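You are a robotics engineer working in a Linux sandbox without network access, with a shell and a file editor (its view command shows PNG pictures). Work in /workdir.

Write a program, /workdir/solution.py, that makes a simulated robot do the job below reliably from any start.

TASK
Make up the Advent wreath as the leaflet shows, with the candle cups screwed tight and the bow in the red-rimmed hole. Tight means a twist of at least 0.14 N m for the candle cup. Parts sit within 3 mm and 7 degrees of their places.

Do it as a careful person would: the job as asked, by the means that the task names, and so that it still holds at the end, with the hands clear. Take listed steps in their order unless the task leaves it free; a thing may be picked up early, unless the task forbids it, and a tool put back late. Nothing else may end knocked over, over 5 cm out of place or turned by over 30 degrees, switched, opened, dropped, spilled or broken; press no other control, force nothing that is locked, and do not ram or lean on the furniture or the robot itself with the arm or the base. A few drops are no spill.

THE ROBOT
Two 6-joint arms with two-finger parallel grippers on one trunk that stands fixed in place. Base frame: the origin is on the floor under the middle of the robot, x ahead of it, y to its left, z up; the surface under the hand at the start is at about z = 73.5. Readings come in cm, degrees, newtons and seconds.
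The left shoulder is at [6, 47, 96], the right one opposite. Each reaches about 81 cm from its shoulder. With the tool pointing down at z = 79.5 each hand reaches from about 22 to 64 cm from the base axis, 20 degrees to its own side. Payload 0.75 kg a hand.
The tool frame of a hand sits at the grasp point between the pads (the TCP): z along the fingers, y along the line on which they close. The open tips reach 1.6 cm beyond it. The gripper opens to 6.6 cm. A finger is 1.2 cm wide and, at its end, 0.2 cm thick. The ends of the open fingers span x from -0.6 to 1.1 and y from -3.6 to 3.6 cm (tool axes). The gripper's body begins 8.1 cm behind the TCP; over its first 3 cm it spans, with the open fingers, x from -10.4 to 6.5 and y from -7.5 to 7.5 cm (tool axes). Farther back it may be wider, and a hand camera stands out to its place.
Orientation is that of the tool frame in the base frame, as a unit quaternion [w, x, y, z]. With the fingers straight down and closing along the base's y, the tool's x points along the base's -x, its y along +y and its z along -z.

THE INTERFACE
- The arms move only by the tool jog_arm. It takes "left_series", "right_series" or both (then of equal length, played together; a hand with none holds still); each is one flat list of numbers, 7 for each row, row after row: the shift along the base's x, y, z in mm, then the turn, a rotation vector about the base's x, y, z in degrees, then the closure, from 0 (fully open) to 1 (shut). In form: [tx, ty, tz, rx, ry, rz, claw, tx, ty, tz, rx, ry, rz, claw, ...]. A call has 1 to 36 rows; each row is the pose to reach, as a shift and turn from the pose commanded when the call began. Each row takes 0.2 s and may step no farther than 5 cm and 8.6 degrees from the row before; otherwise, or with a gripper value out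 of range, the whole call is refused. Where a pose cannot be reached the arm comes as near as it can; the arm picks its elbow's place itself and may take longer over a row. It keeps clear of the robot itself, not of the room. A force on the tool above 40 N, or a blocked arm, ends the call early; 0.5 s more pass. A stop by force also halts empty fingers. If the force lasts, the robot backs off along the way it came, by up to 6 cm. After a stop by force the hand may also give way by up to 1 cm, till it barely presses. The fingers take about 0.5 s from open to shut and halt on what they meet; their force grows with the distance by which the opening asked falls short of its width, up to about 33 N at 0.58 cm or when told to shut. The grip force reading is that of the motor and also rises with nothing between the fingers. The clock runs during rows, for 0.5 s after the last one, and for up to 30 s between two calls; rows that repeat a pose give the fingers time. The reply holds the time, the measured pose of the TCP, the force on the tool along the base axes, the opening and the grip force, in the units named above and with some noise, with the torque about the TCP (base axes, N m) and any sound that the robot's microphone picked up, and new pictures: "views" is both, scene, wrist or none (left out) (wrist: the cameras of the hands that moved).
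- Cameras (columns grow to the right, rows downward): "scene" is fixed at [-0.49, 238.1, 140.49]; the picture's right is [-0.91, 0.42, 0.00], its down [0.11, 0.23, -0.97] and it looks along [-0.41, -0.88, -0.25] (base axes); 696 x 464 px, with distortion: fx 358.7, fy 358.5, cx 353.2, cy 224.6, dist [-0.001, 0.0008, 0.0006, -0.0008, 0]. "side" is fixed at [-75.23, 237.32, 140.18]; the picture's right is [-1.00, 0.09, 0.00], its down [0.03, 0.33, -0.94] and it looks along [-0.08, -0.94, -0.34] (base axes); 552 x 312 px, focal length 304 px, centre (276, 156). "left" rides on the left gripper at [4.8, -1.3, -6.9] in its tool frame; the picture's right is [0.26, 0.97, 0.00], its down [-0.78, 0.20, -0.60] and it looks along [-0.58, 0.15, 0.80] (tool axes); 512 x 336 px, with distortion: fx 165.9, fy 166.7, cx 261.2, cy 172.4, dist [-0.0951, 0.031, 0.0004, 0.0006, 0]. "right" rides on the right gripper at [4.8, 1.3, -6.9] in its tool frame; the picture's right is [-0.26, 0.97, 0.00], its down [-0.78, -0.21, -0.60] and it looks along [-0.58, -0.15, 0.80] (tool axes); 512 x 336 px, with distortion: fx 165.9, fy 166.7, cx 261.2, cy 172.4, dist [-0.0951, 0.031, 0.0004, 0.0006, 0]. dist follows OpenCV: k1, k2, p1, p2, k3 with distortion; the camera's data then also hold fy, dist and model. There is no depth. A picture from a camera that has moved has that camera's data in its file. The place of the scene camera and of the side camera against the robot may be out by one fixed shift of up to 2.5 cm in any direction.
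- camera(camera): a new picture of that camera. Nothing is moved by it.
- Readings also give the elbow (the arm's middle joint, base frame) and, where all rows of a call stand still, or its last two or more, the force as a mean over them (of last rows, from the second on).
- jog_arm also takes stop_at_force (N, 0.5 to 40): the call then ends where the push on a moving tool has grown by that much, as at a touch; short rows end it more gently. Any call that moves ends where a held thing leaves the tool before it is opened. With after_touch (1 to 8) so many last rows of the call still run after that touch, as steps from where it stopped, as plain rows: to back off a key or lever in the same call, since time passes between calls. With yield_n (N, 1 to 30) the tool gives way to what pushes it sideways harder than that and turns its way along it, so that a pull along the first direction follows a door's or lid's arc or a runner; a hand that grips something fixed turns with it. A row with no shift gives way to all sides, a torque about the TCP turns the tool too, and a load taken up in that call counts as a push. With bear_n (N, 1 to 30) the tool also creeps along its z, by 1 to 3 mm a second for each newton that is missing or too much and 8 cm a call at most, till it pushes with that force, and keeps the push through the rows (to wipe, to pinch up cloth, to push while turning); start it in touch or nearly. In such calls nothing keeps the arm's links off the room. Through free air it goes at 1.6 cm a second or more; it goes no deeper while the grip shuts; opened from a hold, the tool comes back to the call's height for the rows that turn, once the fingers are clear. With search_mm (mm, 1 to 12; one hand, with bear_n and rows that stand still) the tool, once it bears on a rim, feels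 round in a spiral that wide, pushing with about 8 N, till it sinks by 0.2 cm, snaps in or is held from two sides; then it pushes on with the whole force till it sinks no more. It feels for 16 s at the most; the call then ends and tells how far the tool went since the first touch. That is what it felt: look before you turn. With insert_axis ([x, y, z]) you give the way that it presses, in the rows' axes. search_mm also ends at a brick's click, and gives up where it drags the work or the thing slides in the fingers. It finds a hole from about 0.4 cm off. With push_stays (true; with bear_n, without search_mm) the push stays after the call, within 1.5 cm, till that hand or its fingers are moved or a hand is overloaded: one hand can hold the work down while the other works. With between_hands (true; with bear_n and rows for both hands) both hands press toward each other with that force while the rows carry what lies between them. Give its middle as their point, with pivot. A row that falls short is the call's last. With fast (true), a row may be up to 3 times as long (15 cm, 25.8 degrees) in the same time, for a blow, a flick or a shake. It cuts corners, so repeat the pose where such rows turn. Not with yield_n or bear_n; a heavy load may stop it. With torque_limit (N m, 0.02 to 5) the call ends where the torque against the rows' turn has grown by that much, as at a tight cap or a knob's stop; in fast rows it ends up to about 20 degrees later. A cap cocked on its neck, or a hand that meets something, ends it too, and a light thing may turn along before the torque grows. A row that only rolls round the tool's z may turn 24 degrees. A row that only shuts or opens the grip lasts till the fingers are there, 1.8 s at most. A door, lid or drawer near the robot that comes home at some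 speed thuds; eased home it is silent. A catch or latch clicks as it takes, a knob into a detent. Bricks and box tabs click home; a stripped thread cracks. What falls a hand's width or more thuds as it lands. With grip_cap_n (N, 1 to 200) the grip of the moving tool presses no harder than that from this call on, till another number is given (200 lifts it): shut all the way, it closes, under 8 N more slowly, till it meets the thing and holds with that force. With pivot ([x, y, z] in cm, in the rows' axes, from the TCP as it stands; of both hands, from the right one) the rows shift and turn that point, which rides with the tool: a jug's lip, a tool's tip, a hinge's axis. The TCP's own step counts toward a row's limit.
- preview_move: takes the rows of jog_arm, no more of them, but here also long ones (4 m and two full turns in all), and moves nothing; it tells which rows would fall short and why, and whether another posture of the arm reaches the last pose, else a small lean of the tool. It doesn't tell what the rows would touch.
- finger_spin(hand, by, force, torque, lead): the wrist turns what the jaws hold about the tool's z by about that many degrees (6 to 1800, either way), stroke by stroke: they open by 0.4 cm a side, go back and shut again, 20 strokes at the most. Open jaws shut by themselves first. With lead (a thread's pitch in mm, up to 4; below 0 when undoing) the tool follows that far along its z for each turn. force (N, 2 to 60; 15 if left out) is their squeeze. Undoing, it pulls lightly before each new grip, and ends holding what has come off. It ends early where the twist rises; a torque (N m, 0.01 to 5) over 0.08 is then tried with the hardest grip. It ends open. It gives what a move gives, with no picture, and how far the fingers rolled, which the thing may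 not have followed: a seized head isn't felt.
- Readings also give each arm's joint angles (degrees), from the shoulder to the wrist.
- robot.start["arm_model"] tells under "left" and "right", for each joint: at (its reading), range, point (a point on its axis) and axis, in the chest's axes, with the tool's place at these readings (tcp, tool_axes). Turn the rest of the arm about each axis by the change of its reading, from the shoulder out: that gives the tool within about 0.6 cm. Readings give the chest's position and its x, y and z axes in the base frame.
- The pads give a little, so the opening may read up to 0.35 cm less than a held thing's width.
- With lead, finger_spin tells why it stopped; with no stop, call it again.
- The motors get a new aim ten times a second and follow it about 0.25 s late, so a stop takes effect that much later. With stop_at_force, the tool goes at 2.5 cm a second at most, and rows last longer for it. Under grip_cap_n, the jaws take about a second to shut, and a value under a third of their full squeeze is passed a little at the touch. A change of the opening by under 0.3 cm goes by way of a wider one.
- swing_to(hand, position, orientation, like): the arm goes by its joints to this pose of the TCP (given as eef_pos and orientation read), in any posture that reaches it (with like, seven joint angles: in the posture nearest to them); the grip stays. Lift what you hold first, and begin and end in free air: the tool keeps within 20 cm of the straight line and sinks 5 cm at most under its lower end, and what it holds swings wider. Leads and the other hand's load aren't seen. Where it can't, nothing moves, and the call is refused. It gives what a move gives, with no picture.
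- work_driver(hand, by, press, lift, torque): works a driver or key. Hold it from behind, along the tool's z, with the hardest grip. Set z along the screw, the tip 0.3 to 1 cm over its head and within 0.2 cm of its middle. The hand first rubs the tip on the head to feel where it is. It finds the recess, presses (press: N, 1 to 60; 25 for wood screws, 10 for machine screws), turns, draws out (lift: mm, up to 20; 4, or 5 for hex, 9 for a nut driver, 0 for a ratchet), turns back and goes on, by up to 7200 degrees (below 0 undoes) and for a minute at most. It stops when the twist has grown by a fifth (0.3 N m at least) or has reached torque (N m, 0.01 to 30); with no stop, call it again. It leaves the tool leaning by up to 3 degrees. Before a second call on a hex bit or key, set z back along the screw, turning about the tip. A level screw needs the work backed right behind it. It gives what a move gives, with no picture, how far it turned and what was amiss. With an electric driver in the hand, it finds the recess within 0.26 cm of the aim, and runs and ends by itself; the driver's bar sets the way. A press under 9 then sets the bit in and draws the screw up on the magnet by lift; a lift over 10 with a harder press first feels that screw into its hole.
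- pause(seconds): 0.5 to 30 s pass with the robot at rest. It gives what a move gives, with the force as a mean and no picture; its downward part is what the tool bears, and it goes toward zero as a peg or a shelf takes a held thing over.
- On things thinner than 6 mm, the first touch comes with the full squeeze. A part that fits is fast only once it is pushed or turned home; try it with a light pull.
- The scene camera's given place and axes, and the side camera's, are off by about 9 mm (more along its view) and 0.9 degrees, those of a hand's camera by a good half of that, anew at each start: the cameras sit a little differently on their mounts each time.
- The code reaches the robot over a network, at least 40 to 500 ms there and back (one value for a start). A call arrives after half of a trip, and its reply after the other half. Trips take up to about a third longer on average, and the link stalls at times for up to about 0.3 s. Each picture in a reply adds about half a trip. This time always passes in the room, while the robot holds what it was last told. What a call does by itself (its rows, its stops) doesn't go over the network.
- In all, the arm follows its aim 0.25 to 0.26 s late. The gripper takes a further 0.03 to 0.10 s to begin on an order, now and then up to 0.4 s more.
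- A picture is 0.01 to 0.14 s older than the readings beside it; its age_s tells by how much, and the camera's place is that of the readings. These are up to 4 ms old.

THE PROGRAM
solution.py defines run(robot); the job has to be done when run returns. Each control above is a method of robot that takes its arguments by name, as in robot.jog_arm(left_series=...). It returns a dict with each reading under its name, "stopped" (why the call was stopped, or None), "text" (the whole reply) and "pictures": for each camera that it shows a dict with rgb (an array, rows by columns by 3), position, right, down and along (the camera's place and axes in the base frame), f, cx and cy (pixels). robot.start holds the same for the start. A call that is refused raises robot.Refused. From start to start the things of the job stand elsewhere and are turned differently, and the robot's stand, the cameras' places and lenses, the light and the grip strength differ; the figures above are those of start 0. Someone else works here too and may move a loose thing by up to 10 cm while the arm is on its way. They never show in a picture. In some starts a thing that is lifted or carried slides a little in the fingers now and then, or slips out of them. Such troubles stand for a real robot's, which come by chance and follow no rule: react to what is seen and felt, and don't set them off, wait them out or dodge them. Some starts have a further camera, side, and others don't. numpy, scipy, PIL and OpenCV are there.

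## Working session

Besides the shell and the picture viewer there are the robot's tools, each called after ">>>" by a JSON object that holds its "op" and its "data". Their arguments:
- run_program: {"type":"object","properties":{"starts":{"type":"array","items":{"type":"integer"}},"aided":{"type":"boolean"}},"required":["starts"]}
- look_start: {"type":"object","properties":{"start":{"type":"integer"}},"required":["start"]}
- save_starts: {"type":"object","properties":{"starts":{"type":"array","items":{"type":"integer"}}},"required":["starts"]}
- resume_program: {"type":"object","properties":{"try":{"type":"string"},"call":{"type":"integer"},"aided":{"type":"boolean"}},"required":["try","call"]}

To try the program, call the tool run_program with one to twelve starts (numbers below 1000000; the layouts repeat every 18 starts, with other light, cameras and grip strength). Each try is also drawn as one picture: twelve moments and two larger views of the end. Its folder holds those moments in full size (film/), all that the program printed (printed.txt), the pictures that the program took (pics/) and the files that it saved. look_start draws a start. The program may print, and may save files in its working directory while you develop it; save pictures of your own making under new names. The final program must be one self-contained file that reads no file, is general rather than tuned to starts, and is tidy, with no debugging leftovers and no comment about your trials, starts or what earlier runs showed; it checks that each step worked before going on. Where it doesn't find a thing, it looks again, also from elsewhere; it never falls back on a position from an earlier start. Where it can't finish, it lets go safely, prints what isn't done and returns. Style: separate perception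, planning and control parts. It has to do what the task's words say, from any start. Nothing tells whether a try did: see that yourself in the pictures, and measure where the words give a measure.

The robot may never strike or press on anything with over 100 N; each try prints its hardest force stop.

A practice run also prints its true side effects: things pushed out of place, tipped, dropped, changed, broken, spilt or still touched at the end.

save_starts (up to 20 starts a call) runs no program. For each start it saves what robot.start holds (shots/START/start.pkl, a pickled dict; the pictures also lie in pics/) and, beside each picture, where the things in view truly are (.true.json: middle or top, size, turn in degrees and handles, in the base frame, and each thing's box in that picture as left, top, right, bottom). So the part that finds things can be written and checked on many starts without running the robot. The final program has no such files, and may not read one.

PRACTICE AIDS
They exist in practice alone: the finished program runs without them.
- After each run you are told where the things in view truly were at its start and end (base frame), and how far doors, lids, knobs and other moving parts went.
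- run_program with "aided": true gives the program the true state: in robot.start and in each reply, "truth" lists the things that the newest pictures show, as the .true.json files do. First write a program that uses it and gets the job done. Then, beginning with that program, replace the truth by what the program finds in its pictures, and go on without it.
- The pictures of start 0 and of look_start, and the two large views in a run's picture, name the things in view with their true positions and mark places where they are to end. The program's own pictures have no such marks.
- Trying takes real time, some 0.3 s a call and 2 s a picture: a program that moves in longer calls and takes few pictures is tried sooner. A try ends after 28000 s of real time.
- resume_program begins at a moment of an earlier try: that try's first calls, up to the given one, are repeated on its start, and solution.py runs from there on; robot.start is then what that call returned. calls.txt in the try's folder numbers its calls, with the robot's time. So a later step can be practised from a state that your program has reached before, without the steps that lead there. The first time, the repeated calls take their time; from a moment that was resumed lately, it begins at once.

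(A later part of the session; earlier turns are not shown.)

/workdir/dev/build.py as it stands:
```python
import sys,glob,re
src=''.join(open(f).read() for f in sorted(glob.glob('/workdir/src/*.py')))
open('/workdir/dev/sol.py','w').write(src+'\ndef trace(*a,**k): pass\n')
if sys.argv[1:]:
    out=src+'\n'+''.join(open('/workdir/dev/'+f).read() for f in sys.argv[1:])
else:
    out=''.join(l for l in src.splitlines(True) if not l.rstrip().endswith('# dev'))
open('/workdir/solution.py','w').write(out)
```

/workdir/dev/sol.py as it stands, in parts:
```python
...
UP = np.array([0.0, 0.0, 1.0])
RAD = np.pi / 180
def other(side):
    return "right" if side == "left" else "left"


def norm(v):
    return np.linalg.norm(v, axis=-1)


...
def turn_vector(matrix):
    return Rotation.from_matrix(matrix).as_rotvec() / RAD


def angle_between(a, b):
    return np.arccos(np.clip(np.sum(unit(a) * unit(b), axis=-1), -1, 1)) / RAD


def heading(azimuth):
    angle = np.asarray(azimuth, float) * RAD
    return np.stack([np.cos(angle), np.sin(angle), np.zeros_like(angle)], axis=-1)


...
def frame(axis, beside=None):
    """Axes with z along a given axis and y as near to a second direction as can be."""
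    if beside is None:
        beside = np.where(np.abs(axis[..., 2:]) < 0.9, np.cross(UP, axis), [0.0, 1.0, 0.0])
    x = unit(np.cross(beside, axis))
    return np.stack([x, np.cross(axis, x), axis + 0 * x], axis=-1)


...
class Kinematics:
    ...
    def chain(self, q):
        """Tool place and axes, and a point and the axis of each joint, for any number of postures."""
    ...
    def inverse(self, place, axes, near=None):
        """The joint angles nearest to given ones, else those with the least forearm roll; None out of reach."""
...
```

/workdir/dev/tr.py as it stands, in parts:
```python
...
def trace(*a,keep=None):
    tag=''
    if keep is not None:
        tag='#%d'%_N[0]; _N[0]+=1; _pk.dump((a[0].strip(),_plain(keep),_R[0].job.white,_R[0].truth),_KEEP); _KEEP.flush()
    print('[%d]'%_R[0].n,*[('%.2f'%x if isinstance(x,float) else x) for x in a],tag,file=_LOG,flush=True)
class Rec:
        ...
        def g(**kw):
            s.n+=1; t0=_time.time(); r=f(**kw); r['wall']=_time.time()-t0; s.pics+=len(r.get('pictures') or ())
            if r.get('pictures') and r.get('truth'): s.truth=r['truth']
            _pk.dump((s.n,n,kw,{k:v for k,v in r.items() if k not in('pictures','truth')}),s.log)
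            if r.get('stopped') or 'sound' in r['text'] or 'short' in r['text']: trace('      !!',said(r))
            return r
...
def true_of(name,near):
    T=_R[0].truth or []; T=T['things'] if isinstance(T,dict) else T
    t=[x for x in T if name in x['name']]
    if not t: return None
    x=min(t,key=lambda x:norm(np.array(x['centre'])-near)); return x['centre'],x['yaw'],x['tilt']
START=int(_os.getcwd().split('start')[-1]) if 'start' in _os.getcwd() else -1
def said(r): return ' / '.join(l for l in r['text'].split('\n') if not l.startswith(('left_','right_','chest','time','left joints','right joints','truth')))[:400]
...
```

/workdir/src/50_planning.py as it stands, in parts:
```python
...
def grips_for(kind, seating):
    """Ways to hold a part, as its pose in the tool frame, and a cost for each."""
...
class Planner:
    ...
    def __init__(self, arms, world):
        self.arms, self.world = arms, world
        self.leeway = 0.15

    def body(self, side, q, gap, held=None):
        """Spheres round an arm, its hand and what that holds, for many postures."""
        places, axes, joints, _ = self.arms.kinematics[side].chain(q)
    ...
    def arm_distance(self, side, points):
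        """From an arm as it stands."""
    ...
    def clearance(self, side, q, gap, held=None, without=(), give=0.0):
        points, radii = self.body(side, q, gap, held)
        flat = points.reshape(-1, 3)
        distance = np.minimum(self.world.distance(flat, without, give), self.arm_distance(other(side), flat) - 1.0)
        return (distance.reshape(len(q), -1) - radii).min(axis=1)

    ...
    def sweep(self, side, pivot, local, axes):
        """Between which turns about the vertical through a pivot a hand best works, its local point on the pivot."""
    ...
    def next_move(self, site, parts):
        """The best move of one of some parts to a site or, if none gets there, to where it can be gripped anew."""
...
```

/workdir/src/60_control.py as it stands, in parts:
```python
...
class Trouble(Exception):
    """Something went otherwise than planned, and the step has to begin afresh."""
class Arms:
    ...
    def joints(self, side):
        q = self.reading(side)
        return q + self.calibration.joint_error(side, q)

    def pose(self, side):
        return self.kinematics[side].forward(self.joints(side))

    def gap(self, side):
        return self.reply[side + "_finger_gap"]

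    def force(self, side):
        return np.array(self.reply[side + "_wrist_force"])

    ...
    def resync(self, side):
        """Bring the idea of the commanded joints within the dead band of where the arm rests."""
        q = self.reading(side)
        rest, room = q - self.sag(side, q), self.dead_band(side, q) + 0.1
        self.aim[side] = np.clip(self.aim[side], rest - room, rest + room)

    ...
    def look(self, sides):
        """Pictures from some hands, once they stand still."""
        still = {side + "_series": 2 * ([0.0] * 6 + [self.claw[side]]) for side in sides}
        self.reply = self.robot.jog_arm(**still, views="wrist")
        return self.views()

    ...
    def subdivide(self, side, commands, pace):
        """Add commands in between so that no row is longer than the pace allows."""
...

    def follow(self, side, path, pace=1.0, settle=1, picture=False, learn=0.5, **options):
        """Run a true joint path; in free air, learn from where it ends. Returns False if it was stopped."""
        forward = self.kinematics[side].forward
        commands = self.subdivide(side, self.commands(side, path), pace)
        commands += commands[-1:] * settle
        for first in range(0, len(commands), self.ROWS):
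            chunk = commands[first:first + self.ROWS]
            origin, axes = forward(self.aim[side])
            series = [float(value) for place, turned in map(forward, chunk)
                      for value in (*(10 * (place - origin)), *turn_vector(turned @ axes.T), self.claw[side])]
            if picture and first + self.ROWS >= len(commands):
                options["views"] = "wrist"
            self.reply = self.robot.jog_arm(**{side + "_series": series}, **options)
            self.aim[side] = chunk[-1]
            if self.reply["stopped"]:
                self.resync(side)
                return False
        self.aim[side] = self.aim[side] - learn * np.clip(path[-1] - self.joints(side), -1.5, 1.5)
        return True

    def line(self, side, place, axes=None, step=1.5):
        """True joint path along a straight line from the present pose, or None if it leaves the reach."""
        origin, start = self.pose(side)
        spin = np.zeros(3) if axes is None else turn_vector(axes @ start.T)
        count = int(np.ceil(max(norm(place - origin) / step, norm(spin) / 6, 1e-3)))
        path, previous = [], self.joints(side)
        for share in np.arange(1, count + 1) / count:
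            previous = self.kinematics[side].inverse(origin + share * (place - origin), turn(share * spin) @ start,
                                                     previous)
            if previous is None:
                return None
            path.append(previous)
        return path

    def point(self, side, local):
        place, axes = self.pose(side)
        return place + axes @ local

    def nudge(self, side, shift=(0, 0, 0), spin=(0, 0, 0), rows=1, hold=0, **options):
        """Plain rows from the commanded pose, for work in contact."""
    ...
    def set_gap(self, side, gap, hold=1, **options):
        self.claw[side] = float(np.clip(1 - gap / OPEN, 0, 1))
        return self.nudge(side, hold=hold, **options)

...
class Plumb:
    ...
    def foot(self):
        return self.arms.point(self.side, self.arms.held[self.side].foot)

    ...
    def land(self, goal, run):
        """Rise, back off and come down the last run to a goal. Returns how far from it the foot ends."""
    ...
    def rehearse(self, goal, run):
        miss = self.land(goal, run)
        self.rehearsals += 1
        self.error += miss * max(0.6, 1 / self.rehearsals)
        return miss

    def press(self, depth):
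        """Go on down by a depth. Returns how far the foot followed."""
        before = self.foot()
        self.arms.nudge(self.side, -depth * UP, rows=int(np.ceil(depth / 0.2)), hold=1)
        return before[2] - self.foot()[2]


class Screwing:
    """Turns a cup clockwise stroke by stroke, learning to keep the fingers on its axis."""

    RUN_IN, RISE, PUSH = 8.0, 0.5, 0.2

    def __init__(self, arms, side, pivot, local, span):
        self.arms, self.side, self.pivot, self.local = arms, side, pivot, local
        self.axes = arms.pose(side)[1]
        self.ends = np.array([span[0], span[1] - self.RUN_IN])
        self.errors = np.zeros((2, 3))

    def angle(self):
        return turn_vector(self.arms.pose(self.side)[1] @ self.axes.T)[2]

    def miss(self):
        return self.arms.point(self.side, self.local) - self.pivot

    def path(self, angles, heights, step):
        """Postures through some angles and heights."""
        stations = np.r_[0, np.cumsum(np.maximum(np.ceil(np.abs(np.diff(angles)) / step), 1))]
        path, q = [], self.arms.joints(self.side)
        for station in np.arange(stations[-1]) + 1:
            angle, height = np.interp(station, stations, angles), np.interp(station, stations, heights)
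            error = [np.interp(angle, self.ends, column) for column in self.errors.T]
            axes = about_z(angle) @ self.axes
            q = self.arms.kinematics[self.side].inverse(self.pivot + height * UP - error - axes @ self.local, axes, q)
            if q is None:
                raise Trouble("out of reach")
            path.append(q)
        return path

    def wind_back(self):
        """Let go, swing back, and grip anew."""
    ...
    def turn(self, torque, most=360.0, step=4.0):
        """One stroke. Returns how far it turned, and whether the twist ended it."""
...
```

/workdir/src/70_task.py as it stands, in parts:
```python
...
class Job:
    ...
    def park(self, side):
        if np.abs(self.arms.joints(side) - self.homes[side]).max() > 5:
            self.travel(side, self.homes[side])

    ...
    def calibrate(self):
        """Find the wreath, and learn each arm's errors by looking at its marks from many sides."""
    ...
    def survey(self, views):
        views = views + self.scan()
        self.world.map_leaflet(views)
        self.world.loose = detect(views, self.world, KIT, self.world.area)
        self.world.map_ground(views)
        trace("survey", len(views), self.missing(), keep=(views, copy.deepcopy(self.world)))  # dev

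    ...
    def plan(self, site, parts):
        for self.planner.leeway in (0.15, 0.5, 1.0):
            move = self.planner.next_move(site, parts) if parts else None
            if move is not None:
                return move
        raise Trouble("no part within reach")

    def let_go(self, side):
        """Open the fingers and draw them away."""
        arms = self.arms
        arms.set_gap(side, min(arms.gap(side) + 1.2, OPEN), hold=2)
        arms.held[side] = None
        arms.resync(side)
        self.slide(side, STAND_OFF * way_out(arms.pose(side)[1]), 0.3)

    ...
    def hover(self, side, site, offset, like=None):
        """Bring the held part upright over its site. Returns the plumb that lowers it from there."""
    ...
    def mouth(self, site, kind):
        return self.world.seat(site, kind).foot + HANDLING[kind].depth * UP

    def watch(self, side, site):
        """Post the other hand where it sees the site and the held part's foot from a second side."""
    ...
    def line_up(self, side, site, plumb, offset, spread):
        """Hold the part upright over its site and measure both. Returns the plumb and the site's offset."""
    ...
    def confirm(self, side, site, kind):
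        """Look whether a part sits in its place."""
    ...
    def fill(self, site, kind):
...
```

```bash
cd /workdir; cat src/20_shapes.py src/40_perception.py
```

```text
# ======================================================================
# Models of the parts and of the hand
# ======================================================================

MATERIALS = ("red", "gold", "cone", "wood", "purple", "pink", "rack", "grey", "green", "bare")


def dome(middle, radius, angles):
    return [(middle + radius * np.sin(angle * RAD), radius * np.cos(angle * RAD)) for angle in angles]


class Shape:
    """A solid of revolution: convex pieces of (height, radius), stacked from the end that goes into the wreath."""

    SLANTS = 60

    def __init__(self, middle, pieces, spacing=0.3):
        self.middle, self.spacing = middle, spacing
        self.materials = [MATERIALS.index(material) for material, _ in pieces]
        self.profiles = [np.array(profile, float) - [middle, 0] for _, profile in pieces]
        self.profile = np.vstack(self.profiles)
        self.width = self.profile[:, 1].max()
        self.top = self.profile[:, 0].max()

    def radius(self, height):
        """Radius at heights counted from the middle."""
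        return np.max([np.interp(height, *profile.T, left=0, right=0) for profile in self.profiles], axis=0)

    def depth(self, axes):
        """How far the lowest point lies under the middle."""
        rise = axes[..., 2:]
        return np.max(self.profile[:, 1] * np.sqrt(1 - np.minimum(rise ** 2, 1)) - self.profile[:, 0] * rise, axis=-1)

    def silhouette(self, slant):
        """Visible outline seen from a slant to the axis: rows of point, normal, piece and length."""
        frame = np.array([[-np.cos(slant), 0, np.sin(slant)], [0, 1, 0]])
        ways = heading(np.arange(1.5, 360, 3))[:, :2]
        normals = ways @ frame
        outward = unit(normals[:, :2])
        reaches = [np.c_[normals[:, 2], norm(normals[:, :2])] @ profile.T for profile in self.profiles]
        rows = []
        for piece, (profile, reach) in enumerate(zip(self.profiles, reaches)):
            height, radius = profile[reach.argmax(axis=1)].T
            corners = np.c_[outward * radius[:, None], height]
            corners = np.vstack([corners, corners[:1]])
            run = np.r_[0, np.cumsum(norm(np.diff(corners @ frame.T, axis=0)) + 1e-9)]
            count = int(run[-1] / (self.spacing * (0.6 if radius.max() < 0.6 else 1))) + 1
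            stations = (np.arange(count) + 0.5) * run[-1] / count
            points, ahead, behind = (np.transpose([np.interp(stations + lead, run, column, period=run[-1])
                                                   for column in corners.T]) for lead in (0, 0.08, -0.08))
            normal = unit((ahead - behind) @ frame.T)[:, ::-1] * [1, -1] @ frame
            seen = np.ones(count, bool)
            for neighbour, (its_profile, its_reach) in enumerate(zip(self.profiles, reaches)):
                if neighbour != piece:
                    covers = (points @ normals.T < its_reach.max(axis=1) + 0.04).all(axis=1)
                    hides = (neighbour > piece) == (slant < np.pi / 2) or abs(slant - np.pi / 2) < 0.2
                    joins = norm(points[:, :2]) < np.interp(points[:, 2], *its_profile.T, left=0, right=0)
                    seen &= ~(covers & (hides or self.materials[neighbour] == self.materials[piece]) | joins)
            rows.append(np.c_[points, normal, np.full(count, piece), np.full(count, run[-1] / count)][seen])
        return np.vstack(rows)

    def outlines(self):
        """Silhouettes for all slants, padded with rows of no length."""
        found = [self.silhouette((step + 0.5) * np.pi / self.SLANTS) for step in range(self.SLANTS)]
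        table = np.zeros((self.SLANTS, max(map(len, found)), 8), np.float32)
        for step, rows in enumerate(found):
            table[step, :len(rows)] = rows
        return table

    def field(self):
        """Distance from the surface over height and radius, in cells of half a millimetre."""
        solid = np.arange(0, 12, 0.05) < self.radius(np.arange(-12, 12, 0.05))[:, None]
        return np.float32(0.05 * (ndimage.distance_transform_edt(~solid) - ndimage.distance_transform_edt(solid)))


STEM = ("wood", [(0, 0.05), (0.22, 0.285), (2.4, 0.285)])
CAP = ("gold", [(2.2, 0.48), (2.9, 0.48)])
BALL = dome(4.22, 1.6, range(-90, 91, 6))
CANDLE = [(0, 1.08), (11.7, 1.05), (12.9, 0.25)]
SHAPES = {
    "cup": Shape(2.3, [("gold", [(0, 1.1), (1.1, 1.1)]), ("gold", [(1.0, 1.75), (1.3, 1.9)]),
                       ("gold", [(1.2, 1.27), (3.3, 1.27)])]),
    "bow": Shape(3.2, [STEM, ("red", [(2.2, 1.6), (2.5, 2.5), (3.1, 2.68), (3.9, 2.35), (4.7, 1.55), (5.15, 0.6)])],
                 0.4),
    "cone": Shape(3.5, [STEM, ("cone", [(2.2, 0.6), (2.5, 1.15), (2.9, 1.43), (3.5, 1.53), (4.2, 1.43), (5.0, 1.18),
                                        (5.8, 0.82), (6.35, 0.42)])]),
    "gold": Shape(4.22, [STEM, CAP, ("gold", BALL)]),
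    "red": Shape(4.22, [STEM, CAP, ("red", BALL)]),
    "purple": Shape(6.5, [("purple", CANDLE)], 0.4),
    "pink": Shape(6.5, [("pink", CANDLE)], 0.4),
    "hole": Shape(0, [("bare", [(-0.02, 0.65), (0, 0.65)])], 0.15),
    "disc": Shape(0, [("bare", [(-0.02, 0.9), (0, 0.9)])], 0.18),
}
PICKS = ("bow", "cone", "gold", "red")
CANDLES = ("purple", "pink")


class Part:
    """A part's kind, the place of its middle, and its axis, which points away from its foot."""

    def __init__(self, kind, centre, axis, quality=1.0):
        self.kind, self.shape, self.quality = kind, SHAPES[kind], quality
        self.centre, self.axis = np.array(centre, float), unit(axis)

    @property
    def foot(self):
        return self.centre - self.shape.middle * self.axis

    @property
    def tilt(self):
        return angle_between(self.axis, UP)

    def moved(self, place, axes):
        """The same part, taken from a frame's own axes into the frame's surroundings."""
        return Part(self.kind, place + axes @ self.centre, axes @ self.axis, self.quality)

    def within(self, place, axes):
        return self.moved(-axes.T @ place, axes.T)

    def distance(self, points):
        """From the part's surface, for points within 12 cm of it."""
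        offset = points - self.centre
        height = offset @ self.axis
        radius = np.sqrt(np.maximum(np.sum(offset * offset, axis=-1) - height ** 2, 0))
        field = self.shape.field
        return field[np.clip((height + 12.025) / 0.05, 0, len(field) - 1).astype(int),
                     np.minimum(radius / 0.05 + 0.5, field.shape[1] - 1).astype(int)]

    def spheres(self):
        """Centres and radii of spheres that stand in for the part."""
        heights = np.linspace(0.3 - self.shape.middle, self.shape.top - 0.5, 7)
        return self.centre + heights[:, None] * self.axis, self.shape.radius(heights)

    def hull(self, margin=0.0):
        """Points round each convex piece of the part."""
        circle = heading(np.arange(0, 360, 30))[:, :2] @ basis(self.axis)
        return [np.vstack([self.centre + (height + sign * margin) * self.axis + (radius + margin) * circle
                           for height, radius in profile for sign in (1, -1)]) for profile in self.shape.profiles]


def standing(kind, foot):
    return Part(kind, foot + SHAPES[kind].middle * UP, UP)


def finger_section(z):
    """A finger's extent along the tool's x, and its thickness, at a level along the tool's z."""
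    return (np.interp(z, [-6.3, 1.5], [-3.3, -0.6]), np.interp(z, [-7.3, -3.8, 1.5], [2.3, 2.8, 1.05]),
            np.interp(z, [-5.1, 1.5], [2.7, 0.2]))


def finger_corners(gap, sign):
    z = np.linspace(-7.3, 1.5, 12)
    low, high, thickness = finger_section(z)
    return np.vstack([np.c_[x, sign * (gap / 2 + share * thickness), z] for x in (low, high) for share in (0, 1)])


@functools.cache
def hand_spheres(gap):
    """Centres (tool frame) and radii of spheres that enclose the hand, with more room far from the tips."""
    rows = [(-0.5, y, -9.4, 3.2) for y in (-5.6, -1.9, 1.9, 5.6)] + [(0, 0, z, 4.2) for z in (-13, -16.5, -20)]
    rows += [(x, y, z, 3.1) for x, z in ((-8.2, -10.3), (-6.5, -12)) for y in (-0.8, 0.8)]
    rows += [(5, y, -7.7, 2.1) for y in (-1.2, 1.2)]
    for z in (1.4, 0.8, 0, -1, -2.2, -3.6, -5.3):
        low, high, thickness = finger_section(z)
        for x in np.linspace(low + thickness / 2, high - thickness / 2, 3):
            rows += [(x, sign * (gap + thickness) / 2, z, thickness / 2 + 0.06 * (1.5 - z)) for sign in (1, -1)]
    rows = np.array(rows, float)
    return rows[:, :3], rows[:, 3]


# ======================================================================
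# Perception: the parts, by matching their outlines in several views
# ======================================================================

RANDOM = np.random.default_rng(0)


def ramp(x, none, full):
    return np.clip((x - none) / (full - none), 0, 1)


def chroma(rgb):
    """Redness, and green against magenta, which shadows leave unchanged."""
    r, g, b = np.moveaxis(np.log(rgb + 4), -1, 0)
    return r - g, 2 * g - r - b


def grain(rgb):
    """Texture in every direction at once, which straight edges lack."""
    grey = np.log(rgb.mean(axis=2) + 8)
    dx, dy = cv2.Sobel(grey, cv2.CV_32F, 1, 0) / 8, cv2.Sobel(grey, cv2.CV_32F, 0, 1) / 8
    xx, xy, yy = (cv2.GaussianBlur(product, (0, 0), 1.5) for product in (dx * dx, dx * dy, dy * dy))
    return np.sqrt(np.maximum((xx + yy) / 2 - np.hypot((xx - yy) / 2, xy), 0))


def material_maps(rgb, white):
    """How much each pixel looks like each material, with the board's chroma as the white balance."""
    rgb = rgb.astype(np.float32)
    smooth = cv2.GaussianBlur(rgb, (0, 0), 0.6)
    redness, tint = (channel - np.float32(level) for channel, level in zip(chroma(smooth), white))
    blueness = -redness - tint
    rough = grain(rgb)
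    warm = ramp(redness, -0.17, -0.09)
    red = ramp(redness, 0.35, 0.6) * ramp(tint, -0.3, -0.5) * ramp(blueness - redness, -0.25, -0.45)
    green = ramp(redness, -0.2, -0.32) * ramp(tint, 0.05, 0.2)
    gold = ramp(tint, 0.17, 0.33) * ramp(redness, -0.3, -0.2)
    glare = ramp(smooth[..., 1], 240, 250) * ramp(cv2.GaussianBlur(gold, (0, 0), 4), 0.1, 0.25)
    wax = ramp(tint, -0.3, -0.45) * ramp(blueness - redness, -0.55, -0.35)
    violet = ramp(cv2.GaussianBlur(wax * (blueness - redness), (0, 0), 2) / (cv2.GaussianBlur(wax, (0, 0), 2) + 1e-3),
                  0.15, 0.3)
    dull = warm * ramp(tint, -0.55, -0.4) * (1 - red)
    brown = ramp(tint, -0.04, -0.1)
    scaly = ramp(rough, 0.08, 0.14) * ramp(tint, 0.15, 0.05)
    maps = {"red": red, "gold": np.maximum(gold, glare), "purple": wax * violet, "pink": wax * (1 - violet),
            "cone": dull * ramp(rough, 0.02, 0.045) * np.maximum(brown, scaly),
            "wood": warm * ramp(tint, -0.02, 0.07) * ramp(tint, 0.5, 0.35),
            "rack": dull * brown * ramp(blueness, 0.3, 0.2) * ramp(redness, -0.08, -0.02),
            "grey": ramp(blueness, 0.1, 0.17) * ramp(redness, -0.03, -0.09) * (1 - green),
            "green": green, "bare": 1 - green}
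    return np.array([maps[material] for material in MATERIALS], np.float32)


def sample(image, pixels):
    """An image's values at any array of pixels; zero outside it."""
    flat = np.clip(pixels, -9, 30000).astype(np.float32).reshape(-1, 2)
    padded = np.resize(flat, (len(flat) // 1000 + 1, min(len(flat), 1000), 2))
    values = cv2.remap(image, padded, None, cv2.INTER_LINEAR).reshape(-1, *image.shape[2:])
    return values[:len(flat)].reshape(pixels.shape[:-1] + image.shape[2:])


def board_chroma(views, centre):
    """The colour of the board inside the wreath, as a camera shows it."""
    points = centre + np.vstack([radius * heading(np.arange(0, 360, 30)) for radius in (1.5, 3.5, 5.5)])
    colours = np.vstack([sample(view.rgb, view.project(points)) for view in views]).astype(np.float32)
    return np.median(chroma(colours[(colours[:, 0] > 100) & (colours[:, 0] < 250)]), axis=1)


def covered(view, hulls):
    """The same view with the convex hulls of some sets of points struck from what it can see."""
    mask = np.ones((view.height, view.width), np.uint8)
    for points in hulls:
        points = points[(points - view.place) @ view.axes[:, 2] > 0.5]
        if len(points) > 2:
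            pixels = np.clip(view.project(points), -3000, 3000).astype(np.int32)
            cv2.fillConvexPoly(mask, cv2.convexHull(pixels), 0)
    view = copy.copy(view)
    view.clear = view.clear * cv2.erode(mask, np.ones((3, 3), np.uint8), borderValue=0)
    return view


def finger_hulls(place, axes, gap):
    return [place + finger_corners(gap, sign) @ axes.T for sign in (1, -1)]


def prepared(view, white):
    """The view with its material maps, and a mask of what its own fingers leave clear."""
    view.maps = np.uint8(255 * material_maps(view.rgb, white))
    view.clear = np.ones((view.height, view.width), np.uint8)
    return covered(view, finger_hulls(*view.tool, view.gap))


def outline_in(view, shape, centres, axes):
    """Outline pixels of many poses of a shape, their outward step per cm, their pieces and their lengths."""
    sight = unit(view.place - centres)
    along = np.sum(sight * axes, axis=1)
    facing = unit(sight - along[:, None] * axes + 1e-6)
    frames = np.stack([facing, np.cross(axes, facing), axes], axis=1).astype(np.float32)
    rows = shape.outlines[(np.arccos(np.clip(along, -0.9999, 0.9999)) / np.pi * Shape.SLANTS).astype(int)]
    points = centres[:, None].astype(np.float32) + rows[..., :3] @ frames
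    pixels = view.project(points)
    outward = 10 * (view.project(points + 0.1 * rows[..., 3:6] @ frames) - pixels)
    return pixels, outward, rows[..., 6].astype(int), rows[..., 7]


def evidence(view, shape, centres, axes, reach, stem=1.5):
    """For each outline point: how well the picture supports it (about -1 to 1), and its weight."""
    pixels, outward, pieces, lengths = outline_in(view, shape, centres, axes)
    thin = np.array([profile[:, 1].max() < 0.6 for profile in shape.profiles])[pieces]
    pixel = unit(outward)
    step = np.where(thin[..., None], min(reach, 0.15), reach) * outward + 0.5 * pixel
    sheet = view.maps.reshape(-1, view.width)
    layer = np.stack([np.zeros_like(pieces), view.height * np.array(shape.materials)[pieces]], axis=-1)
    inner, outer = (sample(sheet, pixels + layer + sign * step) / np.float32(255) for sign in (-1, 1))
    across = sample(view.rgb, pixels + 0.9 * pixel).astype(np.float32), sample(view.rgb, pixels - 0.9 * pixel)
    contrast = norm(across[0] - across[1]) / (norm(across[0] + across[1]) + 40)
    edge = contrast / (contrast + 0.06)
    support = 0.6 * (inner - outer) + 0.5 * (inner - 0.8) + 1.2 * (edge - 0.45)
    seen = sample(view.clear, pixels - step) * sample(view.clear, pixels + step)
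    return support, lengths * seen * np.where(thin, stem, 1)


def match(shape, views, centres, axes, reach, stem=1.5):
    """Total support of many poses of a shape, in cm of outline."""
    axes = np.broadcast_to(axes, centres.shape)
    return sum(np.sum(np.multiply(*evidence(view, shape, centres, axes, reach, stem)), axis=1) for view in views)


def quality(part, views):
    """Mean support along the outline that the views show; less if they show little of it."""
    found = [evidence(view, part.shape, part.centre[None], part.axis[None], 0.2) for view in views]
    whole = part.shape.outlines[..., 7].sum(axis=1).mean()
    return sum(np.sum(support * weights) for support, weights in found) / (
        sum(np.sum(weights) for _, weights in found) + 0.2 * whole)


def breed(score, guesses, shake, rounds=14, brood=160):
    """Improve guesses by mixing the best; score(guesses, reach) looks ever closer. Returns the best and its score."""
    for left in np.linspace(1, 0, rounds):
        scores = score(guesses, 0.06 + 0.24 * left)
        best = guesses[np.argsort(-scores)[:int(10 + 22 * left)]]
        a, b, c = best[RANDOM.integers(len(best), size=(3, brood))]
        noise = RANDOM.normal(size=a.shape) * (0.012 + 0.13 * left ** 2) * shake
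        guesses = np.vstack([best, a + RANDOM.uniform(0, 0.8, (brood, 1)) * (b - c) + noise])
    return best[norm(best - best[0]) < 0.3].mean(axis=0), scores.max()


def fit(kind, views, centres, axes, prior, upright=False, stem=1.5):
    """The pose of a part that the views and a prior support most, starting from guesses. Returns it and its score."""
    shape = SHAPES[kind]
    lever = max(shape.middle - 1, 2.0)

    def score(poses, reach):
        places, pointers = poses[:, :3], unit(poses[:, 3:])
        slack = (norm(poses[:, 3:]) - lever) ** 2
        return match(shape, views, places, pointers, reach, stem) + prior(places, pointers) - slack

    guesses = np.hstack([centres, lever * np.broadcast_to(UP if upright else axes, centres.shape)])
    best, total = breed(score, guesses, np.repeat([1, 0 if upright else 1.5], 3))
    part = Part(kind, best[:3], best[3:])
    part.quality = quality(part, views)
    return part, total


def scatter(spread, count=500):
    return RANDOM.normal(size=(count, 3)) * spread


def fit_resting(kind, views, near, world):
    """A part near a given point that stands or lies on the table, the board or a rack."""
    shape = SHAPES[kind]

    def prior(centres, axes):
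        lowest = centres[:, 2] - shape.depth(axes) - world.board
        floating = np.where(axes[:, 2] > 0.9, 5 * len(views) * np.maximum(lowest - 0.5, 0), 1.5 * np.clip(lowest - 0.7, 0, 2))
        return (-12 * np.maximum(-1.3 - lowest, 0) - floating - 3 * (axes[:, 2] < -0.7)
                - 3 * np.maximum(norm(centres - near) - 0.6 * shape.middle, 0))

    upright, support = fit(kind, views, np.r_[near[:2], world.board + shape.middle] + scatter(0.6), UP, prior, True)
    best, most = upright, support + 0.3 * shape.middle * len(views)
    centre, spread = near, 0.7
    for _ in range(3):
        part, support = fit(kind, views, centre + scatter(spread, 700), unit(scatter(1, 700)), prior)
        if support > most:
            best, most = part, support
        centre, spread = best.centre, 0.08 if kind in ("gold", "red") else 0.3
    return best


def fit_held(expected, views, tool, spread):
    """A part in the fingers, within about a spread (cm) of where it is expected."""
    place, axes = tool

    def prior(centres, pointers):
        grasp = centres + np.sum((place - centres) * pointers, axis=1)[:, None] * pointers
        return -(((grasp - place) @ axes[:, 1] / 0.5) ** 2 + (norm(centres - expected.centre) / (2 * spread)) ** 2
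                 + (norm(pointers - expected.axis) * 1.5 / spread) ** 2)

    guesses = expected.centre + scatter(spread / 2, 800), unit(expected.axis + scatter(spread / 3, 800))
    return fit(expected.kind, views, *guesses, prior, stem=3.0)[0]


def offset_of(part, view, within):
    """The shift across the line of sight that lays a known part on its picture, and how well it then fits."""
    across = np.array(basis(unit(part.centre - view.place)))

    def score(shifts, reach):
        return match(part.shape, [view], part.centre + shifts @ across, part.axis, reach) - (norm(shifts) / within) ** 2

    steps = np.arange(-within, within + 0.01, 0.1)
    shift = breed(score, np.array(list(itertools.product(steps, steps))), 0.5, rounds=8, brood=80)[0] @ across
    return shift, quality(part.moved(shift, np.eye(3)), [view])


def consensus(views, points, materials):
    """How much the views agree that points are of each material, and how many views' worth see them."""
    total, weight = 0, 0
    for view in views:
        pixels, offset = view.project(points), view.place - points
        share = sample(view.clear, pixels) * ramp(norm(offset), 50, 28) * ramp(offset[..., 2] / norm(offset), 0.3, 0.7)
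        total = total + share * [sample(view.maps[MATERIALS.index(name)], pixels) / 255 for name in materials]
        weight = weight + share
    return total / (weight + 0.1), weight


def best_views(views, point, count=4):
    """The nearest views that show all round a point, from different sides."""
    ring = point + np.vstack([2.2 * heading(np.arange(0, 360, 45)), [UP, -UP]])
    costs = np.array([norm(view.place - point) + 60 * (1 - sample(view.clear, view.project(ring)).mean())
                      for view in views])
    sights = unit([view.place - point for view in views])
    chosen = []
    while len(chosen) < count and costs.min() < (50 if len(chosen) < 2 else 42):
        chosen.append(costs.argmin())
        costs += 10 * ramp(angle_between(sights, sights[chosen[-1]]), 25, 5)
        costs[chosen[-1]] = np.inf
    return [views[index] for index in chosen]


def detect(views, world, wanted, area):
    """Loose parts within an area (low and high corner); wanted says how many of each kind there may be."""
    looks = {"red": ("red", "bow"), "gold": ("gold", "cup"), "cone": ("cone",), "purple": ("purple",), "pink": ("pink",)}
    looks = {material: kinds for material, kinds in looks.items() if any(wanted.get(kind) for kind in kinds)}
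    levels = world.board + np.array([0.7, 1.9, 3.3, 4.7, 7.0, 10.0])
    grid = np.stack(np.meshgrid(*(np.arange(low, high, 0.5) for low, high in np.transpose(area)), levels,
                                indexing="ij"), axis=-1)
    votes, weight = consensus(views, grid, list(looks))
    open_air = (world.fixed_distance(grid.reshape(-1, 3)).reshape(weight.shape) > 0.3) * ramp(weight, 0.6, 1.4)
    found = []
    for kinds, vote in zip(looks.values(), votes):
        vote = ndimage.gaussian_filter(vote * open_air, (1.3, 1.3, 0))
        if kinds[0] in CANDLES:
            vote[..., -2] = 1.2 * vote[..., -3:].mean(axis=-1)
        else:
            vote[..., -2] = 0
        vote[..., -1] = 0
        peaks = (vote == ndimage.maximum_filter(vote, (5, 5, 11))) & (vote > 0.25)
        for point in grid[peaks][np.argsort(-vote[peaks])][:6 + 2 * sum(wanted.get(kind, 0) for kind in kinds)]:
            near = best_views(views, point, 6 if kinds[0] in CANDLES else 4)
            if len(near) >= 2 and all(part.distance(point) > 0.3 for part in world.parts()):
                found += [fit_resting(kind, near, point, world) for kind in kinds]
    parts, others = [], []
    for part in sorted(found, key=lambda part: -part.quality):
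        if part.quality > 0.3 and all(max(rival.distance(part.centre), part.distance(rival.centre)) > 0.5
                                      for rival in parts + others + world.parts()):
            room = sum(rival.kind == part.kind for rival in parts) < wanted.get(part.kind, 0)
            (parts if room else others).append(part)
    return parts


def fit_wreath(views, world, slide, twist):
    """The shift and turn of the wreath, within given bounds, that lay its marks and parts on the views."""
    groups = collections.defaultdict(list)
    for index in range(len(SITES)):
        groups[world.topmost(index).kind].append(world.topmost(index).centre - world.centre)

    def score(guesses, reach):
        total = -np.sum((guesses / [slide, slide, RING * twist * RAD]) ** 2, axis=1)
        for kind, offsets in groups.items():
            centres = world.centre + apply(about_z(guesses[:, 2, None] / RING / RAD), offsets) + guesses[:, None] * [1, 1, 0]
            support = match(SHAPES[kind], views, centres.reshape(-1, 3), UP, reach) / SHAPES[kind].width
            total += support.reshape(len(guesses), -1).sum(axis=1)
        return total

    guesses = RANDOM.uniform(-1, 1, (700, 3)) * [slide, slide, RING * twist * RAD]
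    x, y, arc = breed(score, guesses, 1.0, rounds=8, brood=60)[0]
    return np.array([x, y, 0]), arc / RING / RAD


def ring_centre(views, world):
    """Where the green ring lies, however far it was moved."""
    (green,), weight = consensus(views, world.level(2.0), ["green"])
    radius = np.hypot(*np.mgrid[-70:71, -70:71]) * world.CELL
    band = np.float32(np.abs(radius - RING) < 2.7) - 0.7 * np.float32(np.abs(np.abs(radius - RING) - 4.2) < 1)
    fit = cv2.filter2D(np.float32(green), -1, band, borderType=cv2.BORDER_CONSTANT)
    return np.r_[world.cells[np.unravel_index(fit.argmax(), fit.shape)], world.centre[2]]
```

```bash
cd /workdir; python3 - <<'EOF'
import re
p='src/60_control.py'; s=open(p).read()
old=s[s.index("    def follow(self, side, path"):s.index("    def line(self, side")]
new='''    def send(self, side, commands, picture=False, **options):
        """Play commanded joints as rows. Returns False if they were stopped."""
        forward = self.kinematics[side].forward
        for first in range(0, len(commands), self.ROWS):
            chunk = commands[first:first + self.ROWS]
            origin, axes = forward(self.aim[side])
            series = [float(value) for place, turned in map(forward, chunk)
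                      for value in (*(10 * (place - origin)), *turn_vector(turned @ axes.T), self.claw[side])]
            if picture and first + self.ROWS >= len(commands):
                options["views"] = "wrist"
            self.reply = self.robot.jog_arm(**{side + "_series": series}, **options)
            self.aim[side] = chunk[-1]
            if self.reply["stopped"]:
                self.resync(side)
                return False
        return True

    def follow(self, side, path, pace=1.0, settle=1, learn=0.5, **options):
        """Run a true joint path; in free air, learn from where it ends. Returns False if it was stopped."""
        commands = self.subdivide(side, self.commands(side, path), pace)
        if not self.send(side, commands + commands[-1:] * settle, **options):
            return False
        self.aim[side] = self.aim[side] - learn * np.clip(path[-1] - self.joints(side), -1.5, 1.5)
        return True

'''
s=s.replace(old,new)
s=s.replace('''        return before[2] - self.foot()[2]

''','''        return before[2] - self.foot()[2]

    def sway(self, depth, shifts, rolls):
        """Go on down by a depth while the wrist alone, which has least play, shifts the foot and rolls."""
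        arms, side = self.arms, self.side
        kinematics, aim = arms.kinematics[side], arms.aim[side]
        place, axes = kinematics.forward(aim)
        low = kinematics.inverse(place - depth * UP, axes, aim)
        if low is None:
            raise Trouble("out of reach")
        _, _, pivots, spins = kinematics.chain(arms.joints(side))
        levers = np.cross(spins, self.foot() - pivots)[3:5, :2] * RAD
        bends = shifts[:, :2] @ np.linalg.pinv(levers)
        bends += 0.8 * arms.DEAD_BAND[3:5] * np.tanh(10 * np.diff(bends, axis=0, prepend=0)) * np.any(shifts, axis=1)[:, None]
        commands = np.linspace(aim, low, len(rolls) + 1)[1:] + np.c_[np.zeros((len(rolls), 3)), bends, rolls]
        if not arms.send(side, [*commands, low]):
            raise Trouble(arms.reply["stopped"])

''',1)
s=s.replace('''    def path(self, angles, heights, step):''','''    def twist(self):
        """The torque of the wrist's last joint, its own friction included."""
        return -np.dot(self.arms.reply[self.side + "_wrist_torque"], self.arms.pose(self.side)[1][:, 2])

    def path(self, angles, heights, step):''')
open(p,'w').write(s)

p='src/50_planning.py'; s=open(p).read()
s=s.replace('''        self.leeway = 0.15

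''','''        self.leeway = 0.15
        self.alone = False

''')
s=s.replace('''        distance = np.minimum(self.world.distance(flat, without, give), self.arm_distance(other(side), flat) - 1.0)
''','''        distance = self.world.distance(flat, without, give)
        if not self.alone:
            distance = np.minimum(distance, self.arm_distance(other(side), flat) - 1.0)
''')
open(p,'w').write(s)

p='src/70_task.py'; s=open(p).read()
s=s.replace('''        for self.planner.leeway in (0.15, 0.5, 1.0):
            move = self.planner.next_move(site, parts) if parts else None
            if move is not None:
                return move
        raise Trouble("no part within reach")''','''        """The best next move, as if the idle arm were parked."""
        self.planner.alone = True
        for self.planner.leeway in (0.15, 0.5, 1.0):
            move = self.planner.next_move(site, parts) if parts else None
            if move is not None:
                break
        self.planner.alone = False
        if move is None:
            raise Trouble("no part within reach")
        return move''')
open(p,'w').write(s)
EOF
cat > dev/x4.py <<'EOF'
def pattern(plumb,variant,scale=1.0):
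    arms=plumb.arms; held=arms.held[plumb.side]; t=np.arange(1,19); ph=t*np.pi/3; env=np.minimum(1,np.minimum(t/3,(19-t)/6))*scale
    lever=max(abs(held.foot[0]),0.3); own=frame(UP,plumb.axes[:,1]); X,Y=own[:,0],own[:,1]; Z=np.zeros((18,3))
    roll=lambda d: min(d/lever/RAD,8.5)*env*np.sin(ph)
    circle=lambda r,e=env: r*e[:,None]*(np.sin(ph)[:,None]*Y+np.cos(ph)[:,None]*X)
    if held.kind=='cup':
        return {0:(Z,roll(1)),1:(circle(0.13),roll(1)),2:(circle(0.25,np.minimum(t/13,(19-t)/5)*scale),roll(1))}[variant]
    return {0:(Z,roll(0.24)),1:(Z,roll(0.45)),2:(0.18*(env*np.sin(ph))[:,None]*Y,0*t),3:(circle(0.13),roll(0.1))}[variant]
def trial(job,steps,count):
    arms=job.arms; job.survey(job.calibrate()); rng=np.random.default_rng(START)
    def seat(self,side,site):
        kind=arms.held[side].kind; plumb,offset=self.hover(side,site,0),0; self.watch(side,site); name={'red':'red b'}.get(kind,kind)
        for k in range(count+8):
            plumb,offset=self.line_up(side,site,plumb,offset,0.4 if k else 0.8); mouth=self.mouth(site,kind)+offset; v=(k+START)%4
            if k>=count and kind=='cup': v=2
            d=heading(rng.uniform(0,360))*rng.choice([0,0.1,0.17])*(k<count)
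            for n in range(2):
                dry=10*plumb.rehearse(mouth+d+0.25*UP,1.5)
                if norm(dry)<1: break
            plumb.land(mouth+d-0.3*UP,2.05); own=frame(UP,plumb.axes[:,1]); at=lambda:10*(plumb.foot()-mouth)@own; a=at(); F1=arms.force(side)[2]
            if kind=='cup' and v==3: arms.nudge(side,rows=2,bear_n=4,search_mm=4,insert_axis=[0,0,-1]); trace('     ',said(arms.reply))
            else: plumb.sway(0.25,*pattern(plumb,v))
            b=at(); F2=arms.force(side)[2]; c=None
            if b[2]<-3.5 and kind!='cup': plumb.sway(0.8,*pattern(plumb,v,0.5)); c=at()
            arms.look([other(side)])
            trace('PECK',kind,v,'aim',(10*d@own)[:2],'a',a,'b',b,'c',c,'Fz',np.array([F1,F2,arms.force(side)[2]]),true_of(name,mouth))
            if k>=count-1 and b[2]<-3.5: break
        if kind=='cup': self.screw(side,mouth)
        else:
            for j in range(3): plumb.sway(0.6,*pattern(plumb,0,0.4)); trace('    in',at(),arms.force(side))
        self.let_go(side); r=self.confirm(side,site,kind); trace('    true',true_of(name,mouth),true_of('ring',mouth)); return r
    def screw(self,side,mouth):
        held=arms.held[side]; grips,_=grips_for('cup',True); g=min(grips,key=lambda g:angle_between(g.axis,held.axis))
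        local=np.array([0,0,1.0]); height=(local-g.foot)@g.axis; pivot=arms.point(side,held.foot); pivot[2]=mouth[2]-0.5+height
        self.park(other(side)); arms.set_gap(side,0,hold=0,grip_cap_n=40)
        span=self.planner.sweep(side,pivot,local,arms.pose(side)[1]); S=Screwing(arms,side,pivot,local,span); trace('    span',span,'lean',angle_between(g.axis,-UP),height,S.miss(),arms.joints(side))
        total=0; free=[]
        for k in range(36):
            S.wind_back(); gap=arms.gap(side); G=arms.reply[side+'_grasp_force']; t0=S.twist(); a0,stop=S.turn(0.3,12); t1=S.twist(); a=0
            if k<2 or t1<np.median(free)+0.1: a,stop=S.turn(0.12)
            t2=S.twist(); total+=a+a0; trace('    turned %d %d %d %s'%(a0,a,total,stop),'twist',np.array([t0,t1,t2]),'gap',gap,G,S.miss())
            if stop or k>=2 and t2>np.median(free)+0.1: break
            free+=[t1,t2]
        for k in range(8):
            if S.angle()<S.ends[0]+8: S.wind_back()
            arms.follow(side,S.path([S.angle(),S.angle()-3.5],[-0.1,-0.1],1.8),settle=0,learn=0); t=S.twist(); arms.look([side]); trace('    more %.1f'%S.angle(),t,S.twist(),true_of('cup',mouth),true_of('ring',mouth))
            if t>np.median(free)+0.3: break
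    Job.seat=seat; Job.screw=screw
    for site,kind in steps: job.fill(site,kind)
def exp(job):
    trial(job,*{1:([(12,'cup'),(12,'pink')],6),2:([(5,'cup'),(5,'purple')],8),3:([(1,'cup'),(1,'purple')],8),4:([(8,'cup'),(8,'purple')],6),
     5:([(0,'bow'),(4,'cone'),(3,'red')],8),6:([(9,'cone'),(0,'bow'),(6,'gold')],8),7:([(7,'gold'),(11,'cone'),(0,'bow')],8),8:([(10,'red'),(2,'cone'),(7,'gold')],8),
     9:([(2,'cone'),(3,'red'),(0,'bow')],8),11:([(0,'bow'),(9,'cone'),(10,'red')],8)}[START])
EOF
cd dev; python3 build.py tr.py x4.py; cat plan0.py | head -40; cat kp.py; cat viz.py
```

```text
from viz import *
class FakeArms:
    def __init__(s,kin,cal):
        s.kinematics,s.calibration=kin,cal; s.held=dict.fromkeys(SIDES)
        s.q={k:kin[k].inverse(np.array([28,36*g,102.]),tool_axes(0)) for k,g in zip(SIDES,(1,-1))}
    def joints(s,k): return s.q[k]
    def gap(s,k): return 0.5
def world_of(run):
    f=f'/tmp/w/{run}.world'
    if not os.path.exists(f):
        kin,cal,V,T=loaded(run); w=World(cal); w.map_leaflet(V); w.loose=detect(V,w,KIT,w.area); w.map_ground(V); compare(w,T)
        cal.sightings=[]; pickle.dump((kin,cal,w),open(f,'wb'))
    kin,cal,w=pickle.load(open(f,'rb'))
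    for p in w.loose: p.shape=SHAPES[p.kind]
    return kin,cal,w
STEPS_=[(5,'cup'),(1,'cup'),(8,'cup'),(12,'cup'),(0,'bow'),(9,'cone'),(11,'cone'),(4,'cone'),(2,'cone'),(7,'gold'),(6,'gold'),(10,'red'),(3,'red'),(8,'purple'),(5,'purple'),(12,'pink'),(1,'purple')]
if __name__=='__main__':
  import sys
  for run in sys.argv[1:]:
    kin,cal,w=world_of(run); P=Planner(FakeArms(kin,cal),w); print(run,w.centre)
    for site,kind in STEPS_:
        for n in range(3):
            parts=[p for p in w.loose if p.kind==kind]
            if not parts: print(site,kind,'none'); break
            t0=time.time(); m=P.next_move(site,parts)
            if m is None: print(site,kind,'NO MOVE',[(p.centre,round(p.tilt)) for p in parts]); break
            g=m.grip; print(site,kind,m.side[0],'%.1f'%m.cost,m.part.centre.round(),round(m.part.tilt),'lean',round(np.arctan2(-g.axis[0],-g.axis[2])/RAD),'h%.1f'%(-g.foot@g.axis),('relay',(m.goal.centre-w.centre)[:2].round()) if m.goal else '','%.0fs'%(time.time()-t0))
            w.loose.remove(m.part)
            if m.goal is None: break
            w.loose.append(m.goal)
        w.seated.setdefault(site,[]).append(kind)
from viz import *
from calls import stream
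def unplain(x,white):
    if isinstance(x,tuple) and len(x)==2 and x[0]=='View':
        v=View.__new__(View); d=dict(x[1]); v.rgb=cv2.imdecode(d.pop('png'),1); cl=cv2.imdecode(d.pop('clearpng'),0); v.__dict__.update(d)
        v.maps=np.uint8(255*material_maps(v.rgb,white[v.side])); v.clear=cl; return v
    if isinstance(x,tuple) and len(x)==2 and x[0]=='Part': return Part(*x[1])
    if isinstance(x,tuple) and len(x)==2 and x[0]=='World':
        w=World.__new__(World); w.__dict__.update({k:unplain(v,white) for k,v in x[1].items()})
        w.cells=np.stack(np.meshgrid(*(np.arange(l,h,w.CELL) for l,h in w.area.T),indexing='ij'),axis=-1); return w
    if isinstance(x,list): return [unplain(v,white) for v in x]
    return x
class Keep:
    def __init__(s,run): s.K=stream(f'/workdir/runs/{run}/keep.pkl')
    def __getitem__(s,i): t,x,white,truth=s.K[i]; return unplain(x,white)
    def tags(s,tag): return [i for i,k in enumerate(s.K) if k[0]==tag]
    def truth(s,i): T=s.K[i][3] or []; return T['things'] if isinstance(T,dict) else T
from cache import *
import time
KIND={'pine cone pick':'cone','red bauble pick':'red','gold bauble pick':'gold','bow pick':'bow','candle cup':'cup','purple candle':'purple','pink candle':'pink'}
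KIT={'cup':4,'bow':1,'cone':4,'gold':2,'red':2,'purple':3,'pink':1}
def crop(v,c,half=4.5,size=190,parts=(),m=None):
    p=v.project(c); k=norm(v.project(c+0.1*basis(unit(c-v.place))[0])-p)*10; s=size/(2*half*k)
    M=np.array([[s,0,size/2-s*p[0]],[0,s,size/2-s*p[1]]])
    src=v.rgb[:,:,::-1] if m is None else cv2.cvtColor(v.maps[m],cv2.COLOR_GRAY2BGR)
    im=cv2.warpAffine(np.ascontiguousarray(src),M,(size,size),flags=cv2.INTER_CUBIC)
    if hasattr(v,'clear'):
        cl=cv2.warpAffine(v.clear,M,(size,size)); im[cl==0]=im[cl==0]*0.6+np.array([50,0,0])
    for part in parts:
        px,out,pc,ln=outline_in(v,part.shape,part.centre[None],part.axis[None])
        for q in px[0][ln[0]>0]:
            q=M@[*q,1]; cv2.circle(im,tuple(np.int32(np.clip(q,-999,999)*4)),3,(255,255,0),-1,cv2.LINE_AA,2)
    return im
def loaded(run):
    kin,cal,V,T=load(run)
    b={s:board_chroma([v for v in V if v.side==s and v.i<=17],cal.values[:3]-3*UP) for s in SIDES}
    return kin,cal,[prepared(v,b[v.side]) for v in V],T
def worldmap(w,V,ppc=5):
    xs=np.arange(w.area[1,0],w.area[0,0],-1/ppc); ys=np.arange(w.area[1,1],w.area[0,1],-1/ppc)
    P=np.stack(np.broadcast_arrays(xs[:,None],ys[None],w.board+2),-1); acc=0;ww=1e-9
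    for v in V:
        px=v.project(P); d=P-v.place; k=sample(v.clear,px)*(-d[...,2]/norm(d))**12/norm(d)**2
        acc=acc+sample(v.rgb,px)*k[...,None]; ww=ww+k
    im=np.uint8(acc/ww[...,None])[:,:,::-1].copy(); F=P.reshape(-1,3)
    def con(m,col): cv2.drawContours(im,cv2.findContours(np.uint8(m.reshape(P.shape[:2])),cv2.RETR_LIST,1)[0],-1,col,1)
    con(w.slab_distance(F,w.to_rack,w.board+2.5)<0.05,(0,0,255)); con(w.slab_distance(F,w.to_board,99)<0.05,(255,0,0)); con(w.fixed_distance(F)<0,(0,255,0))
    to=lambda p:(int((w.area[1,1]-p[1])*ppc),int((w.area[1,0]-p[0])*ppc))
    for p in w.parts():
        cv2.line(im,to(p.centre),to(p.foot),(255,255,0),1); cv2.putText(im,'%s%d'%(p.kind[:2],p.tilt),to(p.centre+[2,2,0]),0,0.35,(0,0,0),1)
    return im
def tcentre(p): return p.foot+p.axis*(p.shape.middle+p.shape.top)/2
def compare(w,T):
    used=set()
    for t in T:
        k=KIND.get(t['name']); 
        if k is None: continue
        c=[(norm(tcentre(p)-t['centre']),i) for i,p in enumerate(w.loose) if p.kind==k]
        d,i=min(c) if c else (99,None)
        if d>2.5: print('   MISSING',k,t['centre'],t['tilt'])
        else:
            used.add(i); p=w.loose[i]
            if abs(p.tilt-t['tilt'])>14: print('   TILT',k,t['centre'],t['tilt'],round(p.tilt),round(p.quality,2))
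    print('   extra',[(p.kind,p.centre,round(p.quality,2)) for i,p in enumerate(w.loose) if i not in used],'minq',round(min(p.quality for p in w.loose),2))
```

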